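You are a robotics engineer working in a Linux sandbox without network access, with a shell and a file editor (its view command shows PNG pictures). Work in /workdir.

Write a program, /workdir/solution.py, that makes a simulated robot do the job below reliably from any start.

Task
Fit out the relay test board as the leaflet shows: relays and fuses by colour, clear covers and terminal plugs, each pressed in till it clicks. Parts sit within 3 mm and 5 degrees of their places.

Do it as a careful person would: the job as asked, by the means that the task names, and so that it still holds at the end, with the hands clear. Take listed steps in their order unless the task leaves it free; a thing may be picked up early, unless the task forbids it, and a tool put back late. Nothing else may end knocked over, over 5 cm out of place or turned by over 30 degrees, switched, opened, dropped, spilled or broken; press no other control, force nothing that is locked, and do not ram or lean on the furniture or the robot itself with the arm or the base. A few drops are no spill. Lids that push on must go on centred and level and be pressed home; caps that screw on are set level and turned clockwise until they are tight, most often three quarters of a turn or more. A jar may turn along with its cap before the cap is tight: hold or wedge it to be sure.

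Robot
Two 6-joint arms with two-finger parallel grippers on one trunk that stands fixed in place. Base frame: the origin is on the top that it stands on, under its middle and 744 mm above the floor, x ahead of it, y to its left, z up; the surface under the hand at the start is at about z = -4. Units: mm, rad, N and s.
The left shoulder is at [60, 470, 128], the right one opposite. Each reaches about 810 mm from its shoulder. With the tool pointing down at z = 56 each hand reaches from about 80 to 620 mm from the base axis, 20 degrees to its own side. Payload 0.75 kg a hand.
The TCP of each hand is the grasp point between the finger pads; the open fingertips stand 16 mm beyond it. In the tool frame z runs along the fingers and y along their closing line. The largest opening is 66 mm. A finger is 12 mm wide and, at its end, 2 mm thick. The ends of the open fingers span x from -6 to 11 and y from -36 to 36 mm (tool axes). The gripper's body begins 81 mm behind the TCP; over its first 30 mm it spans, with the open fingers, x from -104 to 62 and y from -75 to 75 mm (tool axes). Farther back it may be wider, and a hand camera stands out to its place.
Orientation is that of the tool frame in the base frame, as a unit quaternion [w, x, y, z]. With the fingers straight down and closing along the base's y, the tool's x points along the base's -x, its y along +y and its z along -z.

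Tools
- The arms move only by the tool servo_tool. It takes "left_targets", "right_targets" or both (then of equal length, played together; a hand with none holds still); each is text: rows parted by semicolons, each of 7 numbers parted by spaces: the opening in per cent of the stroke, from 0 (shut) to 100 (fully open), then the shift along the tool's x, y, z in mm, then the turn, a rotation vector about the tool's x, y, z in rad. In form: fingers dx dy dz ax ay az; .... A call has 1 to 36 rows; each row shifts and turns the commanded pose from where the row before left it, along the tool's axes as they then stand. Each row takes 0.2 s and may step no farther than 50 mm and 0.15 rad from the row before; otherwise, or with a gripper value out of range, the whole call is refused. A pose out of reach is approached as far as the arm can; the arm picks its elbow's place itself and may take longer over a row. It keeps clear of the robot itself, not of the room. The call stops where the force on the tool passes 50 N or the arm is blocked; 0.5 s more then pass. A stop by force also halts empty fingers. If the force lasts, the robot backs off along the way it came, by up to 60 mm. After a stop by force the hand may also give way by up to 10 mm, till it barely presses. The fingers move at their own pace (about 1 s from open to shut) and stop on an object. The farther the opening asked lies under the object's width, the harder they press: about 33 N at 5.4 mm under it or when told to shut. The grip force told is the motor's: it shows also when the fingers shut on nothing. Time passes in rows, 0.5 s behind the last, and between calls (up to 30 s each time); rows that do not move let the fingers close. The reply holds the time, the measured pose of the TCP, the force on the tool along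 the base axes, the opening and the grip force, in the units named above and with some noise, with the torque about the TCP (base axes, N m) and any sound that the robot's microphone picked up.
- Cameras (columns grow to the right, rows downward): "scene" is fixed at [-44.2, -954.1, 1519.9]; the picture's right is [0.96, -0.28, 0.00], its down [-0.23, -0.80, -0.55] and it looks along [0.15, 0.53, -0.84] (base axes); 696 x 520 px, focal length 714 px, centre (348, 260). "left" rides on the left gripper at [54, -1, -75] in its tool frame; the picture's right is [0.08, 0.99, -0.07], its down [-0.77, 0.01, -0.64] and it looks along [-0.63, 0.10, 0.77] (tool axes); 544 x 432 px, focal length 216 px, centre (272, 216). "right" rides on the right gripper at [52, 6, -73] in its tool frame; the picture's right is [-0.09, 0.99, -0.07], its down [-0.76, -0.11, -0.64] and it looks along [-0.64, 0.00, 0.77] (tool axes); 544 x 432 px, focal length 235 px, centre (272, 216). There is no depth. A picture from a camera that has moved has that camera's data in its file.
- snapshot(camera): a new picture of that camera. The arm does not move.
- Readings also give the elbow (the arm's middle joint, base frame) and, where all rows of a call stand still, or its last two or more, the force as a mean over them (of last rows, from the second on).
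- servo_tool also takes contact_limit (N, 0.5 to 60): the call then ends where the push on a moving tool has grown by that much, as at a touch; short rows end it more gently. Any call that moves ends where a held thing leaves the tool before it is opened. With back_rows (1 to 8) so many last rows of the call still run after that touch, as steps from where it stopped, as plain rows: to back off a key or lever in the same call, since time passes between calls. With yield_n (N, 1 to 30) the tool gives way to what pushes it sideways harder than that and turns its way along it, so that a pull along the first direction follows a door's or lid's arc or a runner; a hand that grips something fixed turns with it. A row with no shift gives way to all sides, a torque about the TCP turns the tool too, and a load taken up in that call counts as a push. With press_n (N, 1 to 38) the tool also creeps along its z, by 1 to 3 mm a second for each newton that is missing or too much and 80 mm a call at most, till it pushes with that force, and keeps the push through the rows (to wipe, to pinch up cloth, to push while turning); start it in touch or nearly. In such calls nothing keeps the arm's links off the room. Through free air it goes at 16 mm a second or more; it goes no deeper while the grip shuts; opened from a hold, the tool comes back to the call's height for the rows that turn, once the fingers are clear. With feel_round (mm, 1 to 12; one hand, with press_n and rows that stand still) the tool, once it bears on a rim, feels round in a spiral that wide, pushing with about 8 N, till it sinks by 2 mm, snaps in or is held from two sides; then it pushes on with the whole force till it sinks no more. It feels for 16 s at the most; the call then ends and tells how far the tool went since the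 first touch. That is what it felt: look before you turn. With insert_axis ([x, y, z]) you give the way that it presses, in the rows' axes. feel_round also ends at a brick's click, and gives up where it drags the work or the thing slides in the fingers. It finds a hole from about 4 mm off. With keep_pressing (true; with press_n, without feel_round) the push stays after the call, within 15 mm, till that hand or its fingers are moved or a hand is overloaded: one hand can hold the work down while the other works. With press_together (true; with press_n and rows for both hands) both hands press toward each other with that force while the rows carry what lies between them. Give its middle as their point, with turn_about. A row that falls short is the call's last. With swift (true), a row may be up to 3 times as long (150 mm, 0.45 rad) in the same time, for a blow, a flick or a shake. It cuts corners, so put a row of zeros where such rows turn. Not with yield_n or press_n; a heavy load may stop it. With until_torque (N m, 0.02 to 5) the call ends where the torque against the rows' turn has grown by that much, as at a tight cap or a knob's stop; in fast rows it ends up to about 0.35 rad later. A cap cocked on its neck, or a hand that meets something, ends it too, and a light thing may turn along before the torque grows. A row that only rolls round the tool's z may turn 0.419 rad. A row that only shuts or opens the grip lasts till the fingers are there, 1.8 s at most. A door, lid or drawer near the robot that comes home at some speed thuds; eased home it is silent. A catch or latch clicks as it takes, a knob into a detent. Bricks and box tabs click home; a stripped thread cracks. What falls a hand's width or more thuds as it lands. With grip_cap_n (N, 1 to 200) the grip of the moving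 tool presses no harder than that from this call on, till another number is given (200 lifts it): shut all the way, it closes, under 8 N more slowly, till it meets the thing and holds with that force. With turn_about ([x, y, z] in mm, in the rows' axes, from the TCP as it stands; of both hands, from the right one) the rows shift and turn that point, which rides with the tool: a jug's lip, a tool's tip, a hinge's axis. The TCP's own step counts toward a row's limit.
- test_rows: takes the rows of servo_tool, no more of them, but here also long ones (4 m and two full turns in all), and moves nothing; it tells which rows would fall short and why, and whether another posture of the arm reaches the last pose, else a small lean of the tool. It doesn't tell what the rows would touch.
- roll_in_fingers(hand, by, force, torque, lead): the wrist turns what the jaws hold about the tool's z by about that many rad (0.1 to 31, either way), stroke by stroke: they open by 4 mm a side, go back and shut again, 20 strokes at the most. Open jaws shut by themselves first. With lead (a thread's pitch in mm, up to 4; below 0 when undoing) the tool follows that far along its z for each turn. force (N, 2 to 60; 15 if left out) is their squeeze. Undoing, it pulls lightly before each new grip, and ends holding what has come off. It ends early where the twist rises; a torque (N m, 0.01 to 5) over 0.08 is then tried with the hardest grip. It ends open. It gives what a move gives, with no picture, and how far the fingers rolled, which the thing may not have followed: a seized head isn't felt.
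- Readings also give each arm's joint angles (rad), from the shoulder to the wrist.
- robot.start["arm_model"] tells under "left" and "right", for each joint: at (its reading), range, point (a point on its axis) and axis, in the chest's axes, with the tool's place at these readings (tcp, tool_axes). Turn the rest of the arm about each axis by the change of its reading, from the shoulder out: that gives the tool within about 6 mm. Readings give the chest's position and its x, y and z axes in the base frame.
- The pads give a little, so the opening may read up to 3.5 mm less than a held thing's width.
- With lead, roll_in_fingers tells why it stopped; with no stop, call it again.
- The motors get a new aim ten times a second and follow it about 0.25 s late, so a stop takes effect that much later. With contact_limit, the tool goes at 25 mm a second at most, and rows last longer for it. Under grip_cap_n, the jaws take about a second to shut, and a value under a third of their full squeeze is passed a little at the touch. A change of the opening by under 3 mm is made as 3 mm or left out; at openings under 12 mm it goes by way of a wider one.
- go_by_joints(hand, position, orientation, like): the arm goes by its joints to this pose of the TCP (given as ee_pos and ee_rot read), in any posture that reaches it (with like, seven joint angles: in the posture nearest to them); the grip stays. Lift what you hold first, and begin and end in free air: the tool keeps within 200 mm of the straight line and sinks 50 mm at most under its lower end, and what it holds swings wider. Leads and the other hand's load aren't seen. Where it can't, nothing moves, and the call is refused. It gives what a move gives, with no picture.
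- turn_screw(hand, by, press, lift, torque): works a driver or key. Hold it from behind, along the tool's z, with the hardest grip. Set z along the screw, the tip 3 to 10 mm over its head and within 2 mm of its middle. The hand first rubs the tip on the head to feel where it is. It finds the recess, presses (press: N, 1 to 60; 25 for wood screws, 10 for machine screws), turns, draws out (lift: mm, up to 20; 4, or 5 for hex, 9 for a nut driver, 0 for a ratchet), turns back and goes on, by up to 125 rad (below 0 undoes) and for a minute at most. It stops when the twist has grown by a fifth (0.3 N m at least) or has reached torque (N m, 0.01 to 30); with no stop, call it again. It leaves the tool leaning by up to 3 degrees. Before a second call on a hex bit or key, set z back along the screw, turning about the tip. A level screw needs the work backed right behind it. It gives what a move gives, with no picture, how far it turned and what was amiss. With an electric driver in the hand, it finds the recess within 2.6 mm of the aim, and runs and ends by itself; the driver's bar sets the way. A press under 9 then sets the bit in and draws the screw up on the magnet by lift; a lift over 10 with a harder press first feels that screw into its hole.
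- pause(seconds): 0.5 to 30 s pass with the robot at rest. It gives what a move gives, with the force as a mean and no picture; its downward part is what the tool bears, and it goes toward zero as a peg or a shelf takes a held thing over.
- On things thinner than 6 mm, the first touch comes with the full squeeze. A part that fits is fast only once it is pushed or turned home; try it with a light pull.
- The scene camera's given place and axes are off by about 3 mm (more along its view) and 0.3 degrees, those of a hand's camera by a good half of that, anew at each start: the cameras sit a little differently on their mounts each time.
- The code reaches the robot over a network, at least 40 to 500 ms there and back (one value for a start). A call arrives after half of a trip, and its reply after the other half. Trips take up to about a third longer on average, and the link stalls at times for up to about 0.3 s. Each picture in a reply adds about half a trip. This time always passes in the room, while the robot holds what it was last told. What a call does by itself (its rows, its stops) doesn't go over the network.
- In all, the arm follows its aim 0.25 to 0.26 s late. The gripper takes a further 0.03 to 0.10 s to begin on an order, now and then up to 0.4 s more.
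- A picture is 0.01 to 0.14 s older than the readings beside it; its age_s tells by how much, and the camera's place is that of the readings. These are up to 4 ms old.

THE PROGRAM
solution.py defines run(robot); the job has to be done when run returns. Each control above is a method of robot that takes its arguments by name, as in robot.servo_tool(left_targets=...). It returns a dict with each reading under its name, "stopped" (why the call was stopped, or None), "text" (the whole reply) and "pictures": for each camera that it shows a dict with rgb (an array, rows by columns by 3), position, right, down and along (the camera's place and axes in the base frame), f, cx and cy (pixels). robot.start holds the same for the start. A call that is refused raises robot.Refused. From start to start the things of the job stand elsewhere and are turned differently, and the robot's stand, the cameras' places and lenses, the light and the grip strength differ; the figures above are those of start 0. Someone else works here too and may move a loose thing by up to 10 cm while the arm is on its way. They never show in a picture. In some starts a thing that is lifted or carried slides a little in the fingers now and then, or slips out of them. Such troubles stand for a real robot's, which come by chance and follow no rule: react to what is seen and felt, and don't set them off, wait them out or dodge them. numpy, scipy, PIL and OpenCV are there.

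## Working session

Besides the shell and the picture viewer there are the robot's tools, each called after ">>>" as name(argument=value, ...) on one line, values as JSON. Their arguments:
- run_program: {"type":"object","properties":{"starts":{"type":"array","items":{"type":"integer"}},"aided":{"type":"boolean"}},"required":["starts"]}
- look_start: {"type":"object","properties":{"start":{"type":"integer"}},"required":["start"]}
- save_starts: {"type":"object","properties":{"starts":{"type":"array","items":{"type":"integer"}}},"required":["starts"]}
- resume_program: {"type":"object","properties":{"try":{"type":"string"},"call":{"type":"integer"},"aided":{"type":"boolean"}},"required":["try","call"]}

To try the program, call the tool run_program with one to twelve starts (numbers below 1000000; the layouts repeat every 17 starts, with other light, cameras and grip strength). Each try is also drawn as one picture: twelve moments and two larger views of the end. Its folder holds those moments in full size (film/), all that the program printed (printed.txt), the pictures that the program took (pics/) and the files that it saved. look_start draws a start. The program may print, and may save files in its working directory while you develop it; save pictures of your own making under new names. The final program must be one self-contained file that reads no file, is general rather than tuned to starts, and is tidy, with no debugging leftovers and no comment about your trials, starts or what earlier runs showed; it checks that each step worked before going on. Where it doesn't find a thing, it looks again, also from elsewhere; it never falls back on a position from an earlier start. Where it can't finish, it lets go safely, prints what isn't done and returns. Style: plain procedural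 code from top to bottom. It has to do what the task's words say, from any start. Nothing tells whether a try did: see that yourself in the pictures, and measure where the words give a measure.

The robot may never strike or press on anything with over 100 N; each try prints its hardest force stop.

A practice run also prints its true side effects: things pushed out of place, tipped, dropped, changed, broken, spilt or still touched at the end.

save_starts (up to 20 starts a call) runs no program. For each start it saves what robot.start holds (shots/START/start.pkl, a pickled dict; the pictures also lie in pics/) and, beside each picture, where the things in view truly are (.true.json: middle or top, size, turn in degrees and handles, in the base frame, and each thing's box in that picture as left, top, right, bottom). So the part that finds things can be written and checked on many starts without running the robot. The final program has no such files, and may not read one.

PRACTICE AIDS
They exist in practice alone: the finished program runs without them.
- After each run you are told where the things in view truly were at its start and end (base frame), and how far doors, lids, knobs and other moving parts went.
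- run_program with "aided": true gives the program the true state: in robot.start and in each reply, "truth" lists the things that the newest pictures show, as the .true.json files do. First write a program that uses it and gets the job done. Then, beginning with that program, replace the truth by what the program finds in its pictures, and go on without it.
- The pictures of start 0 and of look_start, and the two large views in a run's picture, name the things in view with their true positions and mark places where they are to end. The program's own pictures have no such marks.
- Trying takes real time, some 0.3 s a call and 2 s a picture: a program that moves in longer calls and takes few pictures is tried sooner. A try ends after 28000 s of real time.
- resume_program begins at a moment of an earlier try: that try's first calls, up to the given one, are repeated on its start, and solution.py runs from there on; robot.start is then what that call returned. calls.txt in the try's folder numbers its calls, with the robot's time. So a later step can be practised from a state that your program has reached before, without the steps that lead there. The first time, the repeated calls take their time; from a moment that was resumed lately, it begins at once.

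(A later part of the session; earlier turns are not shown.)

>>> run_program(starts=[38,52,53,54,55,56,57,58,59,60,61,66], aided=true)

```text
start 38: the program ran to its end; ended at 1217 s after 542 calls; force stops 0; side effects: none; picture: runs/026_start38/film.png
truly, at the start (base frame, mm): blue relay middle [216.0, 287.0, 14.0], turned 146.0 degrees; yellow relay middle [186.0, 184.0, 14.0], turned -91.0 degrees; yellow relay middle [192.0, 238.0, 14.0], turned -110.0 degrees; blue relay middle [201.0, 359.0, 14.0], turned -102.0 degrees; relay cover middle [275.0, 346.0, 14.0], turned 2.0 degrees; relay cover middle [281.0, 285.0, 14.0], turned 159.0 degrees; relay cover middle [279.0, 226.0, 14.0], turned 178.0 degrees; relay cover middle [278.0, 171.0, 14.0], turned 162.0 degrees; red fuse middle [295.0, -265.0, 11.0], turned -99.0 degrees; red fuse middle [286.0, -319.0, 11.0], turned -99.0 degrees; blue fuse middle [303.0, -212.0, 11.0], turned -99.0 degrees; red fuse middle [278.0, -372.0, 11.0], turned -99.0 degrees; terminal plug middle [209.0, -197.0, 8.0], turned -99.0 degrees; terminal plug middle [220.0, -250.0, 8.0], turned -105.0 degrees; terminal plug middle [192.0, -304.0, 8.0], turned -99.0 degrees; terminal plug middle [183.0, -357.0, 8.0], turned -99.0 degrees
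truly, at the end (base frame, mm): blue relay middle [282.0, 51.0, 34.0], turned -95.0 degrees; yellow relay middle [272.0, -57.0, 34.0], turned -95.0 degrees; yellow relay middle [277.0, -3.0, 34.0], turned -95.0 degrees; blue relay middle [267.0, -110.0, 34.0], turned -96.0 degrees; relay cover middle [282.0, 51.0, 40.0], turned -95.0 degrees; relay cover middle [277.0, -2.0, 40.0], turned -95.0 degrees; relay cover middle [272.0, -56.0, 40.0], turned -95.0 degrees; relay cover middle [268.0, -110.0, 40.0], turned -96.0 degrees; red fuse middle [233.0, 2.0, 27.0], turned -95.0 degrees; red fuse middle [238.0, 56.0, 27.0], turned -95.0 degrees; blue fuse middle [229.0, -52.0, 27.0], turned -95.0 degrees; red fuse middle [224.0, -105.0, 27.0], turned -95.0 degrees; terminal plug middle [195.0, 5.0, 24.0], turned -95.0 degrees; terminal plug middle [190.0, -49.0, 24.0], turned -95.0 degrees; terminal plug middle [185.0, -102.0, 24.0], turned -95.0 degrees; terminal plug middle [200.0, 59.0, 24.0], turned -95.0 degrees
All parts are fitted.

start 52: the program ran to its end; ended at 959 s after 526 calls; force stops 0; side effects: none; picture: runs/026_start52/film.png
truly, at the start (base frame, mm): blue relay middle [222.0, 404.0, 15.0], turned 131.0 degrees; yellow relay middle [259.0, 349.0, 15.0], turned -52.0 degrees; yellow relay middle [236.0, 282.0, 15.0], turned 0.0 degrees; blue relay middle [207.0, 235.0, 15.0], turned -148.0 degrees; relay cover middle [348.0, 389.0, 15.0], turned 122.0 degrees; relay cover middle [320.0, 332.0, 15.0], turned -126.0 degrees; relay cover middle [300.0, 283.0, 15.0], turned 30.0 degrees; relay cover middle [318.0, 219.0, 15.0], turned -31.0 degrees; red fuse middle [269.0, -247.0, 13.0], turned -87.0 degrees; red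 fuse middle [272.0, -300.0, 13.0], turned -87.0 degrees; blue fuse middle [266.0, -194.0, 13.0], turned -87.0 degrees; red fuse middle [275.0, -353.0, 13.0], turned -87.0 degrees; terminal plug middle [172.0, -200.0, 9.0], turned -87.0 degrees; terminal plug middle [175.0, -253.0, 9.0], turned -87.0 degrees; terminal plug middle [178.0, -306.0, 9.0], turned -87.0 degrees; terminal plug middle [181.0, -358.0, 9.0], turned -87.0 degrees
truly, at the end (base frame, mm): blue relay middle [294.0, -56.0, 35.0], turned -93.0 degrees; yellow relay middle [298.0, -3.0, 35.0], turned -93.0 degrees; yellow relay middle [301.0, 50.0, 35.0], turned -93.0 degrees; blue relay middle [304.0, 103.0, 35.0], turned -94.0 degrees; relay cover middle [304.0, 103.0, 41.0], turned 86.0 degrees; relay cover middle [301.0, 50.0, 41.0], turned 87.0 degrees; relay cover middle [298.0, -3.0, 41.0], turned 87.0 degrees; relay cover middle [295.0, -56.0, 41.0], turned -94.0 degrees; red fuse middle [261.0, 105.0, 29.0], turned -94.0 degrees; red fuse middle [258.0, 53.0, 29.0], turned -94.0 degrees; blue fuse middle [255.0, 0.0, 29.0], turned -93.0 degrees; red fuse middle [251.0, -53.0, 29.0], turned -93.0 degrees; terminal plug middle [223.0, 108.0, 25.0], turned -93.0 degrees; terminal plug middle [220.0, 55.0, 25.0], turned -93.0 degrees; terminal plug middle [216.0, 2.0, 25.0], turned -93.0 degrees; terminal plug middle [213.0, -51.0, 25.0], turned -93.0 degrees
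All parts are fitted.

start 53: the program ran to its end; ended at 1079 s after 545 calls; force stops 0; side effects: none; picture: runs/026_start53/film.png
truly, at the start (base frame, mm): blue relay middle [329.0, 369.0, 19.0], turned 166.0 degrees; yellow relay middle [320.0, 314.0, 19.0], turned 35.0 degrees; yellow relay middle [284.0, 256.0, 19.0], turned 10.0 degrees; blue relay middle [272.0, 209.0, 19.0], turned 156.0 degrees; relay cover middle [410.0, 368.0, 19.0], turned 100.0 degrees; relay cover middle [369.0, 312.0, 19.0], turned -81.0 degrees; relay cover middle [375.0, 253.0, 19.0], turned 98.0 degrees; relay cover middle [366.0, 185.0, 19.0], turned -60.0 degrees; red fuse middle [189.0, -188.0, 16.0], turned -73.0 degrees; red fuse middle [203.0, -236.0, 16.0], turned -73.0 degrees; blue fuse middle [174.0, -140.0, 16.0], turned -73.0 degrees; red fuse middle [218.0, -283.0, 16.0], turned -73.0 degrees; terminal plug middle [89.0, -167.0, 13.0], turned -73.0 degrees; terminal plug middle [104.0, -214.0, 13.0], turned -73.0 degrees; terminal plug middle [140.0, -263.0, 12.0], turned -82.0 degrees; terminal plug middle [154.0, -302.0, 12.0], turned -66.0 degrees
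truly, at the end (base frame, mm): blue relay middle [307.0, 91.0, 37.0], turned -99.0 degrees; yellow relay middle [299.0, 42.0, 37.0], turned -100.0 degrees; yellow relay middle [291.0, -7.0, 37.0], turned -99.0 degrees; blue relay middle [283.0, -57.0, 37.0], turned -101.0 degrees; relay cover middle [307.0, 91.0, 43.0], turned 81.0 degrees; relay cover middle [299.0, 42.0, 43.0], turned -99.0 degrees; relay cover middle [291.0, -8.0, 43.0], turned -99.0 degrees; relay cover middle [283.0, -57.0, 43.0], turned 80.0 degrees; red fuse middle [243.0, -51.0, 31.0], turned -99.0 degrees; red fuse middle [259.0, 48.0, 31.0], turned 81.0 degrees; blue fuse middle [251.0, -1.0, 31.0], turned -99.0 degrees; red fuse middle [267.0, 98.0, 31.0], turned -99.0 degrees; terminal plug middle [215.0, 4.0, 28.0], turned -99.0 degrees; terminal plug middle [223.0, 54.0, 28.0], turned -99.0 degrees; terminal plug middle [207.0, -45.0, 28.0], turned -99.0 degrees; terminal plug middle [231.0, 103.0, 28.0], turned -99.0 degrees
All parts are fitted.

start 54: the program ran to its end; ended at 1409 s after 772 calls; force stops 1, the hardest at 51 N; side effects: none; picture: runs/026_start54/film.png
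truly, at the start (base frame, mm): blue relay middle [261.0, 277.0, 16.0], turned -89.0 degrees; yellow relay middle [303.0, 437.0, 16.0], turned -113.0 degrees; yellow relay middle [287.0, 382.0, 16.0], turned 64.0 degrees; blue relay middle [297.0, 326.0, 16.0], turned -111.0 degrees; relay cover middle [411.0, 407.0, 16.0], turned 19.0 degrees; relay cover middle [381.0, 359.0, 16.0], turned -14.0 degrees; relay cover middle [371.0, 305.0, 16.0], turned 102.0 degrees; relay cover middle [372.0, 246.0, 16.0], turned -12.0 degrees; red fuse middle [180.0, -229.0, 12.0], turned 38.0 degrees; red fuse middle [163.0, -275.0, 13.0], turned -126.0 degrees; blue fuse middle [222.0, -195.0, 13.0], turned -126.0 degrees; red fuse middle [134.0, -315.0, 13.0], turned -126.0 degrees; terminal plug middle [151.0, -142.0, 10.0], turned -126.0 degrees; terminal plug middle [121.0, -183.0, 10.0], turned -126.0 degrees; terminal plug middle [92.0, -223.0, 10.0], turned -126.0 degrees; terminal plug middle [62.0, -263.0, 10.0], turned -126.0 degrees
truly, at the end (base frame, mm): blue relay middle [303.0, -18.0, 34.0], turned -102.0 degrees; yellow relay middle [313.0, 31.0, 34.0], turned -102.0 degrees; yellow relay middle [323.0, 79.0, 34.0], turned -102.0 degrees; blue relay middle [333.0, 129.0, 34.0], turned -102.0 degrees; relay cover middle [333.0, 128.0, 40.0], turned -102.0 degrees; relay cover middle [323.0, 80.0, 40.0], turned -102.0 degrees; relay cover middle [313.0, 31.0, 40.0], turned -102.0 degrees; relay cover middle [303.0, -18.0, 40.0], turned -102.0 degrees; red fuse middle [263.0, -10.0, 28.0], turned -101.0 degrees; red fuse middle [283.0, 87.0, 28.0], turned 78.0 degrees; blue fuse middle [273.0, 39.0, 28.0], turned 78.0 degrees; red fuse middle [293.0, 136.0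, 28.0], turned 78.0 degrees; terminal plug middle [258.0, 144.0, 25.0], turned -102.0 degrees; terminal plug middle [248.0, 95.0, 25.0], turned -102.0 degrees; terminal plug middle [238.0, 46.0, 25.0], turned -102.0 degrees; terminal plug middle [228.0, -3.0, 25.0], turned -102.0 degrees
All parts are fitted.

start 55: the program ran to its end; ended at 1095 s after 568 calls; force stops 0; side effects: none; picture: runs/026_start55/film.png
truly, at the start (base frame, mm): blue relay middle [216.0, 287.0, 14.0], turned 146.0 degrees; yellow relay middle [186.0, 184.0, 14.0], turned -91.0 degrees; yellow relay middle [192.0, 238.0, 14.0], turned -110.0 degrees; blue relay middle [201.0, 359.0, 14.0], turned -102.0 degrees; relay cover middle [275.0, 346.0, 14.0], turned 2.0 degrees; relay cover middle [281.0, 285.0, 14.0], turned 159.0 degrees; relay cover middle [279.0, 226.0, 14.0], turned 178.0 degrees; relay cover middle [278.0, 171.0, 14.0], turned 162.0 degrees; red fuse middle [295.0, -265.0, 11.0], turned -99.0 degrees; red fuse middle [286.0, -319.0, 11.0], turned -99.0 degrees; blue fuse middle [303.0, -212.0, 11.0], turned -99.0 degrees; red fuse middle [278.0, -372.0, 11.0], turned -99.0 degrees; terminal plug middle [209.0, -197.0, 8.0], turned -99.0 degrees; terminal plug middle [220.0, -250.0, 8.0], turned -105.0 degrees; terminal plug middle [192.0, -304.0, 8.0], turned -99.0 degrees; terminal plug middle [183.0, -357.0, 8.0], turned -99.0 degrees
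truly, at the end (base frame, mm): blue relay middle [282.0, 51.0, 34.0], turned -96.0 degrees; yellow relay middle [277.0, -2.0, 34.0], turned -97.0 degrees; yellow relay middle [272.0, -57.0, 34.0], turned -95.0 degrees; blue relay middle [267.0, -110.0, 34.0], turned -95.0 degrees; relay cover middle [282.0, 51.0, 40.0], turned -96.0 degrees; relay cover middle [277.0, -2.0, 40.0], turned 85.0 degrees; relay cover middle [272.0, -56.0, 40.0], turned -95.0 degrees; relay cover middle [268.0, -110.0, 40.0], turned -96.0 degrees; red fuse middle [233.0, 2.0, 28.0], turned -95.0 degrees; red fuse middle [224.0, -106.0, 28.0], turned -96.0 degrees; blue fuse middle [228.0, -52.0, 28.0], turned -95.0 degrees; red fuse middle [238.0, 56.0, 27.0], turned -96.0 degrees; terminal plug middle [200.0, 59.0, 24.0], turned -95.0 degrees; terminal plug middle [190.0, -49.0, 24.0], turned -95.0 degrees; terminal plug middle [185.0, -102.0, 24.0], turned -95.0 degrees; terminal plug middle [195.0, 5.0, 24.0], turned -96.0 degrees
All parts are fitted.

start 56: the program ran to its end; ended at 1134 s after 593 calls; force stops 2, the hardest at 50 N; side effects: none; picture: runs/026_start56/film.png
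truly, at the start (base frame, mm): blue relay middle [217.0, -206.0, 14.0], turned 72.0 degrees; yellow relay middle [213.0, -263.0, 14.0], turned -38.0 degrees; yellow relay middle [204.0, -372.0, 14.0], turned -108.0 degrees; blue relay middle [197.0, -316.0, 14.0], turned -31.0 degrees; relay cover middle [304.0, -218.0, 14.0], turned -127.0 degrees; relay cover middle [309.0, -271.0, 14.0], turned 75.0 degrees; relay cover middle [295.0, -324.0, 14.0], turned 120.0 degrees; relay cover middle [275.0, -387.0, 14.0], turned 86.0 degrees; red fuse middle [376.0, 318.0, 12.0], turned -95.0 degrees; red fuse middle [372.0, 264.0, 12.0], turned -95.0 degrees; blue fuse middle [381.0, 372.0, 12.0], turned -95.0 degrees; red fuse middle [367.0, 209.0, 12.0], turned -95.0 degrees; terminal plug middle [284.0, 381.0, 8.0], turned -95.0 degrees; terminal plug middle [280.0, 326.0, 8.0], turned -95.0 degrees; terminal plug middle [275.0, 272.0, 8.0], turned -95.0 degrees; terminal plug middle [270.0, 217.0, 8.0], turned -95.0 degrees
truly, at the end (base frame, mm): blue relay middle [313.0, 77.0, 35.0], turned -90.0 degrees; yellow relay middle [313.0, 23.0, 34.0], turned -90.0 degrees; yellow relay middle [313.0, -32.0, 35.0], turned -90.0 degrees; blue relay middle [313.0, -87.0, 34.0], turned -89.0 degrees; relay cover middle [313.0, 77.0, 41.0], turned -90.0 degrees; relay cover middle [313.0, 22.0, 41.0], turned 90.0 degrees; relay cover middle [313.0, -32.0, 41.0], turned 90.0 degrees; relay cover middle [313.0, -87.0, 41.0], turned -89.0 degrees; red fuse middle [268.0, 76.0, 28.0], turned -90.0 degrees; red fuse middle [268.0, 22.0, 28.0], turned -90.0 degrees; blue fuse middle [269.0, -32.0, 28.0], turned -90.0 degrees; red fuse middle [268.0, -87.0, 28.0], turned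 90.0 degrees; terminal plug middle [229.0, 77.0, 25.0], turned -90.0 degrees; terminal plug middle [229.0, -33.0, 25.0], turned -90.0 degrees; terminal plug middle [229.0, 22.0, 25.0], turned -90.0 degrees; terminal plug middle [229.0, -87.0, 25.0], turned -90.0 degrees
All parts are fitted.

start 57: the program ran to its end; ended at 1035 s after 523 calls; force stops 0; side effects: none; picture: runs/026_start57/film.png
truly, at the start (base frame, mm): blue relay middle [347.0, 322.0, 15.0], turned -24.0 degrees; yellow relay middle [381.0, 358.0, 15.0], turned -141.0 degrees; yellow relay middle [350.0, 265.0, 15.0], turned -168.0 degrees; blue relay middle [302.0, 219.0, 15.0], turned -130.0 degrees; relay cover middle [453.0, 359.0, 14.0], turned 79.0 degrees; relay cover middle [458.0, 295.0, 14.0], turned 165.0 degrees; relay cover middle [444.0, 238.0, 14.0], turned 64.0 degrees; relay cover middle [430.0, 190.0, 14.0], turned -117.0 degrees; red fuse middle [345.0, -328.0, 11.0], turned 54.0 degrees; red fuse middle [328.0, -369.0, 12.0], turned -126.0 degrees; blue fuse middle [392.0, -282.0, 12.0], turned -126.0 degrees; red fuse middle [296.0, -413.0, 12.0], turned -126.0 degrees; terminal plug middle [314.0, -225.0, 8.0], turned -126.0 degrees; terminal plug middle [282.0, -269.0, 8.0], turned -126.0 degrees; terminal plug middle [266.0, -327.0, 8.0], turned -118.0 degrees; terminal plug middle [218.0, -356.0, 8.0], turned -126.0 degrees
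truly, at the end (base frame, mm): blue relay middle [335.0, -86.0, 34.0], turned -97.0 degrees; yellow relay middle [348.0, 21.0, 34.0], turned -97.0 degrees; yellow relay middle [341.0, -33.0, 34.0], turned -97.0 degrees; blue relay middle [355.0, 75.0, 34.0], turned -97.0 degrees; relay cover middle [355.0, 75.0, 41.0], turned 83.0 degrees; relay cover middle [348.0, 21.0, 41.0], turned 83.0 degrees; relay cover middle [341.0, -32.0, 41.0], turned -97.0 degrees; relay cover middle [335.0, -86.0, 41.0], turned 83.0 degrees; red fuse middle [311.0, 80.0, 28.0], turned -98.0 degrees; red fuse middle [291.0, -80.0, 28.0], turned 83.0 degrees; blue fuse middle [298.0, -26.0, 28.0], turned 83.0 degrees; red fuse middle [304.0, 28.0, 28.0], turned 83.0 degrees; terminal plug middle [252.0, -76.0, 25.0], turned -97.0 degrees; terminal plug middle [265.0, 32.0, 25.0], turned -97.0 degrees; terminal plug middle [259.0, -22.0, 25.0], turned -97.0 degrees; terminal plug middle [272.0, 85.0, 25.0], turned -97.0 degrees
All parts are fitted.

start 58: the program ran to its end; ended at 1166 s after 533 calls; force stops 0; side effects: none; picture: runs/026_start58/film.png
truly, at the start (base frame, mm): blue relay middle [334.0, -428.0, 18.0], turned 16.0 degrees; yellow relay middle [321.0, -376.0, 18.0], turned 27.0 degrees; yellow relay middle [344.0, -252.0, 18.0], turned -42.0 degrees; blue relay middle [346.0, -309.0, 18.0], turned -26.0 degrees; relay cover middle [218.0, -419.0, 18.0], turned 4.0 degrees; relay cover middle [220.0, -351.0, 18.0], turned -100.0 degrees; relay cover middle [237.0, -307.0, 18.0], turned 82.0 degrees; relay cover middle [224.0, -248.0, 18.0], turned 180.0 degrees; red fuse middle [248.0, 212.0, 15.0], turned 92.0 degrees; red fuse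 middle [246.0, 265.0, 15.0], turned 92.0 degrees; blue fuse middle [250.0, 159.0, 15.0], turned 92.0 degrees; red fuse middle [245.0, 318.0, 15.0], turned 92.0 degrees; terminal plug middle [345.0, 162.0, 11.0], turned 92.0 degrees; terminal plug middle [343.0, 215.0, 11.0], turned 92.0 degrees; terminal plug middle [341.0, 268.0, 11.0], turned 92.0 degrees; terminal plug middle [339.0, 321.0, 11.0], turned 92.0 degrees
truly, at the end (base frame, mm): blue relay middle [291.0, 40.0, 37.0], turned -90.0 degrees; yellow relay middle [291.0, -12.0, 37.0], turned -90.0 degrees; yellow relay middle [291.0, -65.0, 37.0], turned -90.0 degrees; blue relay middle [291.0, -119.0, 37.0], turned -90.0 degrees; relay cover middle [291.0, 41.0, 43.0], turned -90.0 degrees; relay cover middle [291.0, -13.0, 43.0], turned -90.0 degrees; relay cover middle [291.0, -66.0, 43.0], turned -90.0 degrees; relay cover middle [291.0, -119.0, 43.0], turned -90.0 degrees; red fuse middle [247.0, 40.0, 31.0], turned 90.0 degrees; red fuse middle [248.0, -13.0, 31.0], turned 90.0 degrees; blue fuse middle [248.0, -67.0, 31.0], turned 90.0 degrees; red fuse middle [248.0, -119.0, 31.0], turned 90.0 degrees; terminal plug middle [209.0, -13.0, 27.0], turned -90.0 degrees; terminal plug middle [209.0, -66.0, 27.0], turned -90.0 degrees; terminal plug middle [210.0, -119.0, 27.0], turned -89.0 degrees; terminal plug middle [209.0, 40.0, 27.0], turned -90.0 degrees
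All parts are fitted.

start 59: the program ran to its end; ended at 1099 s after 506 calls; force stops 0; side effects: none; picture: runs/026_start59/film.png
truly, at the start (base frame, mm): blue relay middle [231.0, 224.0, 16.0], turned -146.0 degrees; yellow relay middle [226.0, 292.0, 16.0], turned 111.0 degrees; yellow relay middle [248.0, 144.0, 16.0], turned 39.0 degrees; blue relay middle [202.0, 337.0, 16.0], turned -137.0 degrees; relay cover middle [328.0, 350.0, 16.0], turned 103.0 degrees; relay cover middle [326.0, 289.0, 16.0], turned -155.0 degrees; relay cover middle [333.0, 231.0, 16.0], turned -160.0 degrees; relay cover middle [340.0, 173.0, 16.0], turned 3.0 degrees; red fuse middle [343.0, -315.0, 13.0], turned -100.0 degrees; red fuse middle [333.0, -372.0, 13.0], turned -100.0 degrees; blue fuse middle [353.0, -259.0, 13.0], turned -100.0 degrees; red fuse middle [323.0, -428.0, 13.0], turned -100.0 degrees; terminal plug middle [253.0, -242.0, 9.0], turned -100.0 degrees; terminal plug middle [243.0, -298.0, 9.0], turned -100.0 degrees; terminal plug middle [233.0, -354.0, 9.0], turned -100.0 degrees; terminal plug middle [223.0, -410.0, 9.0], turned -100.0 degrees
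truly, at the end (base frame, mm): blue relay middle [296.0, -112.0, 37.0], turned -97.0 degrees; yellow relay middle [303.0, -55.0, 38.0], turned -97.0 degrees; yellow relay middle [309.0, 1.0, 37.0], turned -98.0 degrees; blue relay middle [316.0, 58.0, 37.0], turned -97.0 degrees; relay cover middle [316.0, 58.0, 44.0], turned 83.0 degrees; relay cover middle [309.0, 2.0, 44.0], turned -98.0 degrees; relay cover middle [302.0, -55.0, 44.0], turned -96.0 degrees; relay cover middle [296.0, -112.0, 44.0], turned 83.0 degrees; red fuse middle [263.0, 8.0, 30.0], turned -97.0 degrees; blue fuse middle [256.0, -49.0, 30.0], turned -96.0 degrees; red fuse middle [249.0, -106.0, 30.0], turned -97.0 degrees; terminal plug middle [209.0, -101.0, 27.0], turned -97.0 degrees; terminal plug middle [215.0, -45.0, 27.0], turned -97.0 degrees; fuse tray middle [288.0, -336.0, -1.0], turned -100.0 degrees; relay tray middle [284.0, 254.0, -4.0], turned -83.0 degrees; wire spool middle [457.0, 467.0, 61.0], turned -32.0 degrees
All parts are fitted.

start 60: the program ran to its end; ended at 1064 s after 506 calls; force stops 0; side effects: none; picture: runs/026_start60/film.png
truly, at the start (base frame, mm): blue relay middle [271.0, 204.0, 24.0], turned 126.0 degrees; yellow relay middle [246.0, 375.0, 24.0], turned -143.0 degrees; yellow relay middle [272.0, 263.0, 24.0], turned 93.0 degrees; blue relay middle [262.0, 310.0, 24.0], turned 98.0 degrees; relay cover middle [348.0, 373.0, 23.0], turned -67.0 degrees; relay cover middle [353.0, 319.0, 23.0], turned 95.0 degrees; relay cover middle [338.0, 264.0, 23.0], turned -67.0 degrees; relay cover middle [370.0, 205.0, 23.0], turned 116.0 degrees; red fuse middle [404.0, -290.0, 21.0], turned -70.0 degrees; red fuse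 middle [413.0, -358.0, 20.0], turned 95.0 degrees; blue fuse middle [370.0, -233.0, 20.0], turned 100.0 degrees; red fuse middle [444.0, -400.0, 21.0], turned -70.0 degrees; terminal plug middle [287.0, -270.0, 17.0], turned -70.0 degrees; terminal plug middle [307.0, -325.0, 17.0], turned -70.0 degrees; terminal plug middle [327.0, -380.0, 17.0], turned -70.0 degrees; terminal plug middle [347.0, -435.0, 17.0], turned -70.0 degrees
truly, at the end (base frame, mm): blue relay middle [310.0, 56.0, 45.0], turned -84.0 degrees; yellow relay middle [316.0, -2.0, 45.0], turned -84.0 degrees; yellow relay middle [323.0, -60.0, 45.0], turned -84.0 degrees; blue relay middle [329.0, -118.0, 45.0], turned -83.0 degrees; relay cover middle [310.0, 56.0, 52.0], turned -84.0 degrees; relay cover middle [316.0, -2.0, 52.0], turned 96.0 degrees; relay cover middle [323.0, -60.0, 52.0], turned -84.0 degrees; relay cover middle [329.0, -118.0, 52.0], turned -84.0 degrees; red fuse middle [282.0, -123.0, 39.0], turned -84.0 degrees; red fuse middle [262.0, 52.0, 39.0], turned 96.0 degrees; blue fuse middle [275.0, -65.0, 39.0], turned 97.0 degrees; red fuse middle [269.0, -6.0, 39.0], turned -83.0 degrees; terminal plug middle [227.0, -12.0, 35.0], turned -83.0 degrees; terminal plug middle [233.0, -70.0, 35.0], turned -84.0 degrees; terminal plug middle [240.0, -128.0, 35.0], turned -84.0 degrees; terminal plug middle [221.0, 46.0, 35.0], turned -83.0 degrees
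All parts are fitted.

start 61: the program ran to its end; ended at 1177 s after 614 calls; force stops 0; side effects: none; picture: runs/026_start61/film.png
truly, at the start (base frame, mm): blue relay middle [195.0, 247.0, 21.0], turned 35.0 degrees; yellow relay middle [226.0, 207.0, 21.0], turned 32.0 degrees; yellow relay middle [215.0, 296.0, 21.0], turned -28.0 degrees; blue relay middle [218.0, 144.0, 21.0], turned 137.0 degrees; relay cover middle [288.0, 265.0, 21.0], turned 179.0 degrees; relay cover middle [319.0, 204.0, 21.0], turned -31.0 degrees; relay cover middle [311.0, 152.0, 21.0], turned -133.0 degrees; red fuse middle [377.0, -349.0, 18.0], turned -93.0 degrees; red fuse middle [374.0, -399.0, 18.0], turned -93.0 degrees; blue fuse middle [379.0, -298.0, 18.0], turned -93.0 degrees; red fuse middle [372.0, -450.0, 18.0], turned -93.0 degrees; terminal plug middle [289.0, -293.0, 15.0], turned -93.0 degrees; terminal plug middle [287.0, -344.0, 15.0], turned -93.0 degrees; terminal plug middle [284.0, -395.0, 15.0], turned -93.0 degrees; terminal plug middle [299.0, -436.0, 15.0], turned -88.0 degrees; drink bottle middle [161.0, -226.0, 111.0], turned -79.0 degrees
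truly, at the end (base frame, mm): blue relay middle [334.0, 10.0, 39.0], turned -84.0 degrees; yellow relay middle [340.0, -40.0, 39.0], turned -84.0 degrees; yellow relay middle [346.0, -91.0, 39.0], turned -83.0 degrees; blue relay middle [352.0, -141.0, 39.0], turned -84.0 degrees; relay cover middle [334.0, 10.0, 45.0], turned -84.0 degrees; relay cover middle [340.0, -40.0, 45.0], turned -84.0 degrees; relay cover middle [346.0, -91.0, 45.0], turned -83.0 degrees; relay cover middle [351.0, -141.0, 45.0], turned 96.0 degrees; red fuse middle [293.0, 6.0, 34.0], turned -83.0 degrees; red fuse middle [310.0, -145.0, 34.0], turned -84.0 degrees; blue fuse middle [305.0, -95.0, 34.0], turned -84.0 degrees; red fuse middle [299.0, -45.0, 34.0], turned -82.0 degrees; terminal plug middle [274.0, -150.0, 30.0], turned -84.0 degrees; terminal plug middle [263.0, -49.0, 30.0], turned -84.0 degrees; terminal plug middle [268.0, -99.0, 30.0], turned -84.0 degrees; terminal plug middle [257.0, 1.0, 30.0], turned -83.0 degrees
All parts are fitted.

start 66: the program ran to its end; ended at 1266 s after 587 calls; force stops 0; side effects: none; picture: runs/026_start66/film.png
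truly, at the start (base frame, mm): blue relay middle [424.0, -382.0, 17.0], turned -105.0 degrees; yellow relay middle [426.0, -328.0, 17.0], turned -70.0 degrees; yellow relay middle [424.0, -268.0, 17.0], turned 114.0 degrees; blue relay middle [432.0, -446.0, 17.0], turned 117.0 degrees; relay cover middle [335.0, -441.0, 17.0], turned -79.0 degrees; relay cover middle [345.0, -392.0, 17.0], turned 86.0 degrees; relay cover middle [356.0, -338.0, 17.0], turned -78.0 degrees; relay cover middle [347.0, -274.0, 17.0], turned -83.0 degrees; red fuse middle [195.0, 235.0, 15.0], turned 94.0 degrees; red fuse middle [192.0, 289.0, 15.0], turned 94.0 degrees; blue fuse middle [198.0, 180.0, 15.0], turned 94.0 degrees; red fuse middle [188.0, 344.0, 15.0], turned 94.0 degrees; terminal plug middle [295.0, 186.0, 11.0], turned 94.0 degrees; terminal plug middle [272.0, 239.0, 11.0], turned 106.0 degrees; terminal plug middle [288.0, 295.0, 11.0], turned 94.0 degrees; terminal plug middle [285.0, 350.0, 11.0], turned 94.0 degrees
truly, at the end (base frame, mm): blue relay middle [289.0, 31.0, 37.0], turned -76.0 degrees; yellow relay middle [302.0, -22.0, 37.0], turned -76.0 degrees; yellow relay middle [316.0, -76.0, 38.0], turned -76.0 degrees; blue relay middle [328.0, -128.0, 37.0], turned -75.0 degrees; relay cover middle [289.0, 31.0, 44.0], turned -76.0 degrees; relay cover middle [302.0, -22.0, 44.0], turned 104.0 degrees; relay cover middle [315.0, -75.0, 44.0], turned 104.0 degrees; relay cover middle [328.0, -128.0, 44.0], turned 105.0 degrees; red fuse middle [259.0, -33.0, 31.0], turned 104.0 degrees; red fuse middle [246.0, 20.0, 31.0], turned 104.0 degrees; blue fuse middle [272.0, -85.0, 31.0], turned 102.0 degrees; red fuse middle [285.0, -139.0, 31.0],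 turned 104.0 degrees; terminal plug middle [221.0, -42.0, 27.0], turned -76.0 degrees; terminal plug middle [247.0, -148.0, 27.0], turned -76.0 degrees; terminal plug middle [208.0, 11.0, 27.0], turned -76.0 degrees; terminal plug middle [234.0, -95.0, 27.0], turned -77.0 degrees
All parts are fitted.
```

```bash
cd /workdir && wc -l src/* && cat dev/build.py && cat dev/rec.py && cat dev/odd.sh
```

```text
   78 src/a_geometry.py
  136 src/b_shapes.py
  217 src/c_arm.py
  286 src/d_vision.py
  100 src/e_board.py
  245 src/f_parts.py
  269 src/g_plan.py
  418 src/h_work.py
  108 src/i_run.py
 1857 total
import sys,glob
F=sorted(glob.glob('/workdir/src/*.py'))
open('/workdir/solution.py','w').write(''.join(open(f).read() for f in F+['/workdir/dev/rec.py']+sys.argv[1:]))
import pickle, time
np.set_printoptions(suppress=True,linewidth=250,precision=2,legacy='1.25')
LIMIT=4500;LOG=[];THINGS=[];T0=time.time()
class Rec:
    def __init__(s,robot): s.r=robot; s.start=robot.start; s.Refused=robot.Refused; LOG.append(('start',robot.start))
    def __getattr__(s,name):
        def call(**kw):
            if time.time()-T0>LIMIT: raise SystemExit('dev time limit')
            r=getattr(s.r,name)(**kw); c=dict(r); c['args']=kw
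            if c.get('pictures'): c['pictures']={k:dict(p,rgb=cv2.imencode('.jpg',p['rgb'],[cv2.IMWRITE_JPEG_QUALITY,97,cv2.IMWRITE_JPEG_SAMPLING_FACTOR,cv2.IMWRITE_JPEG_SAMPLING_FACTOR_444])[1].tobytes()) for k,p in c['pictures'].items()}
            if c.get('truth') and name=='snapshot': THINGS[:]=c['truth']
            LOG.append(('snap' if name=='snapshot' else name,c))
            if name!='snapshot':
                n=[l for l in r['text'].split('\n') if re.search('heard|reach|stop|left the|slip|short|block',l) and not l.startswith(('truth','stops so far'))]
                if n or r['stopped']: debug('  !',r['stopped'],n)
            return r
        return call
def run(robot):
    try: main(Rec(robot))
    except SystemExit as e: print(e)
    finally: debug('end',time.time()-T0,time.process_time());pickle.dump(LOG,open('log.pkl','wb'))
def debug(*a):
    with open('debug.txt','a') as f: print(len(LOG)-1,*[np.round(x,1) if isinstance(x,np.ndarray) else round(float(x),2) if isinstance(x,(float,np.floating)) else x for x in a],file=f)
def TRUTH(pose):
    T=[t for t in THINGS if 'tray' not in t['name']]
    if not T: return ''
    p=carry(pose,(0,0,17));T.sort(key=lambda t:np.linalg.norm(t['centre']-p));t=T[0]
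    return 'T:%s %s y%d t%d'%(t['name'].split()[-1][:3],' '.join('%d'%v for v in t['centre']),wrapped(t['yaw']+90),t['tilt'])
def SAVE(job):
    j=dict(job,arms={s:{k:v for k,v in a.items() if k!='robot'} for s,a in job['arms'].items()});pickle.dump(j,open('job.pkl','wb'))
#!/bin/bash
# odd.sh RUNNO : only the non-routine episodes of each start
for d in /workdir/runs/$1_start*; do python /workdir/dev/st.py $(basename $d) | sed -E 's/(\.*STOP ){3,}/STOPxN /g' | grep -v -E '^[0-9]+ [rb]f[0-9]: (i P[0-9]+[lr][0-9,-]+>rest \.+snap|P[0-9]+[lr][0-9,-]+ pop \.+snap) *$' | grep -E '^[0-9]' | sed -E 's/^(0[0-9]+_start[0-9]+).*/\1/' | cut -c1-240; done
```

```bash
cd /workdir && dev/odd.sh 026 | cut -c1-220 | head -150
```

```text
026_start38
52 br4: i P23l0,0>rest n0.06 LOST L2 i(1.06 y-12 t0|rel 215 333 14 y-12 t0) 
82 br4: i(1.05 y-12 t1|rel 215 333 14 y-12 t0) P8l90,12 ...BIAS ..snap 
026_start52
187 cc3: i P2l0,-12 SLID ...snap 
026_start53
026_start54
115 yr3: i P0l0,0 SLID ...snap 
144 yr2: i P2l180,0 ...SLID .BIAS ............. 
208 yr2: i(1.08 y0 t0|rel 408 89 12 y0 t0) P2l0,-12 ..SLID .BIAS ............. 
273 yr2: i(1.14 y41 t0|rel 410 83 12 y41 t0) P2l0,-12 ...snap 
303 cc4: i P0l0,0 ....SLID .snap 
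585 gp1: i P5l180,22 ....STOP .snap 
635 gp2: i P8r90,-12 ...SLID ..snap 
685 gp3: i P0r0,0 ....SLID .snap 
727 gp4: i P0r0,0 ...SLID .SLID .snap 
026_start55
52 br4: i P23l0,0>rest 
83 br4: i(1.02 y0 t1|rel 131 112 10 y1 t0) P3r0,-12 ..SLID .....snap 
130 br1: i P0l0,0 ..SLID .snap 
164 yr3: i P0l0,0 ...BIAS ..snap 
026_start56
79 br4: i(-|rel 197 -316 14 y59 t0) 
85 br4: i(-|rel 197 -316 14 y59 t0) 
122 yr2: i(-|rel 213 -263 14 y52 t0) 
180 cc1: i P3r0,22 ..........STOP .STOP 
386 rf4: i P3l0,12 ....BIAS ..snap 
026_start57
279 bf3: i P0r0,0 SLID ..snap 
026_start58
317 rf4: i P20l0,0>rest SLID ..snap 
026_start59
026_start60
52 br4: i P8l90,22 ...BIAS ...snap 
026_start61
301 rf1: i P0r0,0 ....BIAS ..snap 
471 gp4: i P4r180,-12 SLID ......BIAS .....BIAS ....BIAS ....BIAS . 
550 gp4: i(1.11 y163 t84|plu 227 -100 7 y-180 t90) P91r180,-45>rest SLID 
582 gp4: i(0.97 y-87 t3|plu 438 -70 10 y-88 t0) P3r0,22 ...snap 
026_start66
107 yr2: i P0r0,0 ...BIAS ....snap 
288 bf3: i P20l0,0>rest ..SLID .. 
383 rf4: P0r0,0 pop SLID ..snap 
```

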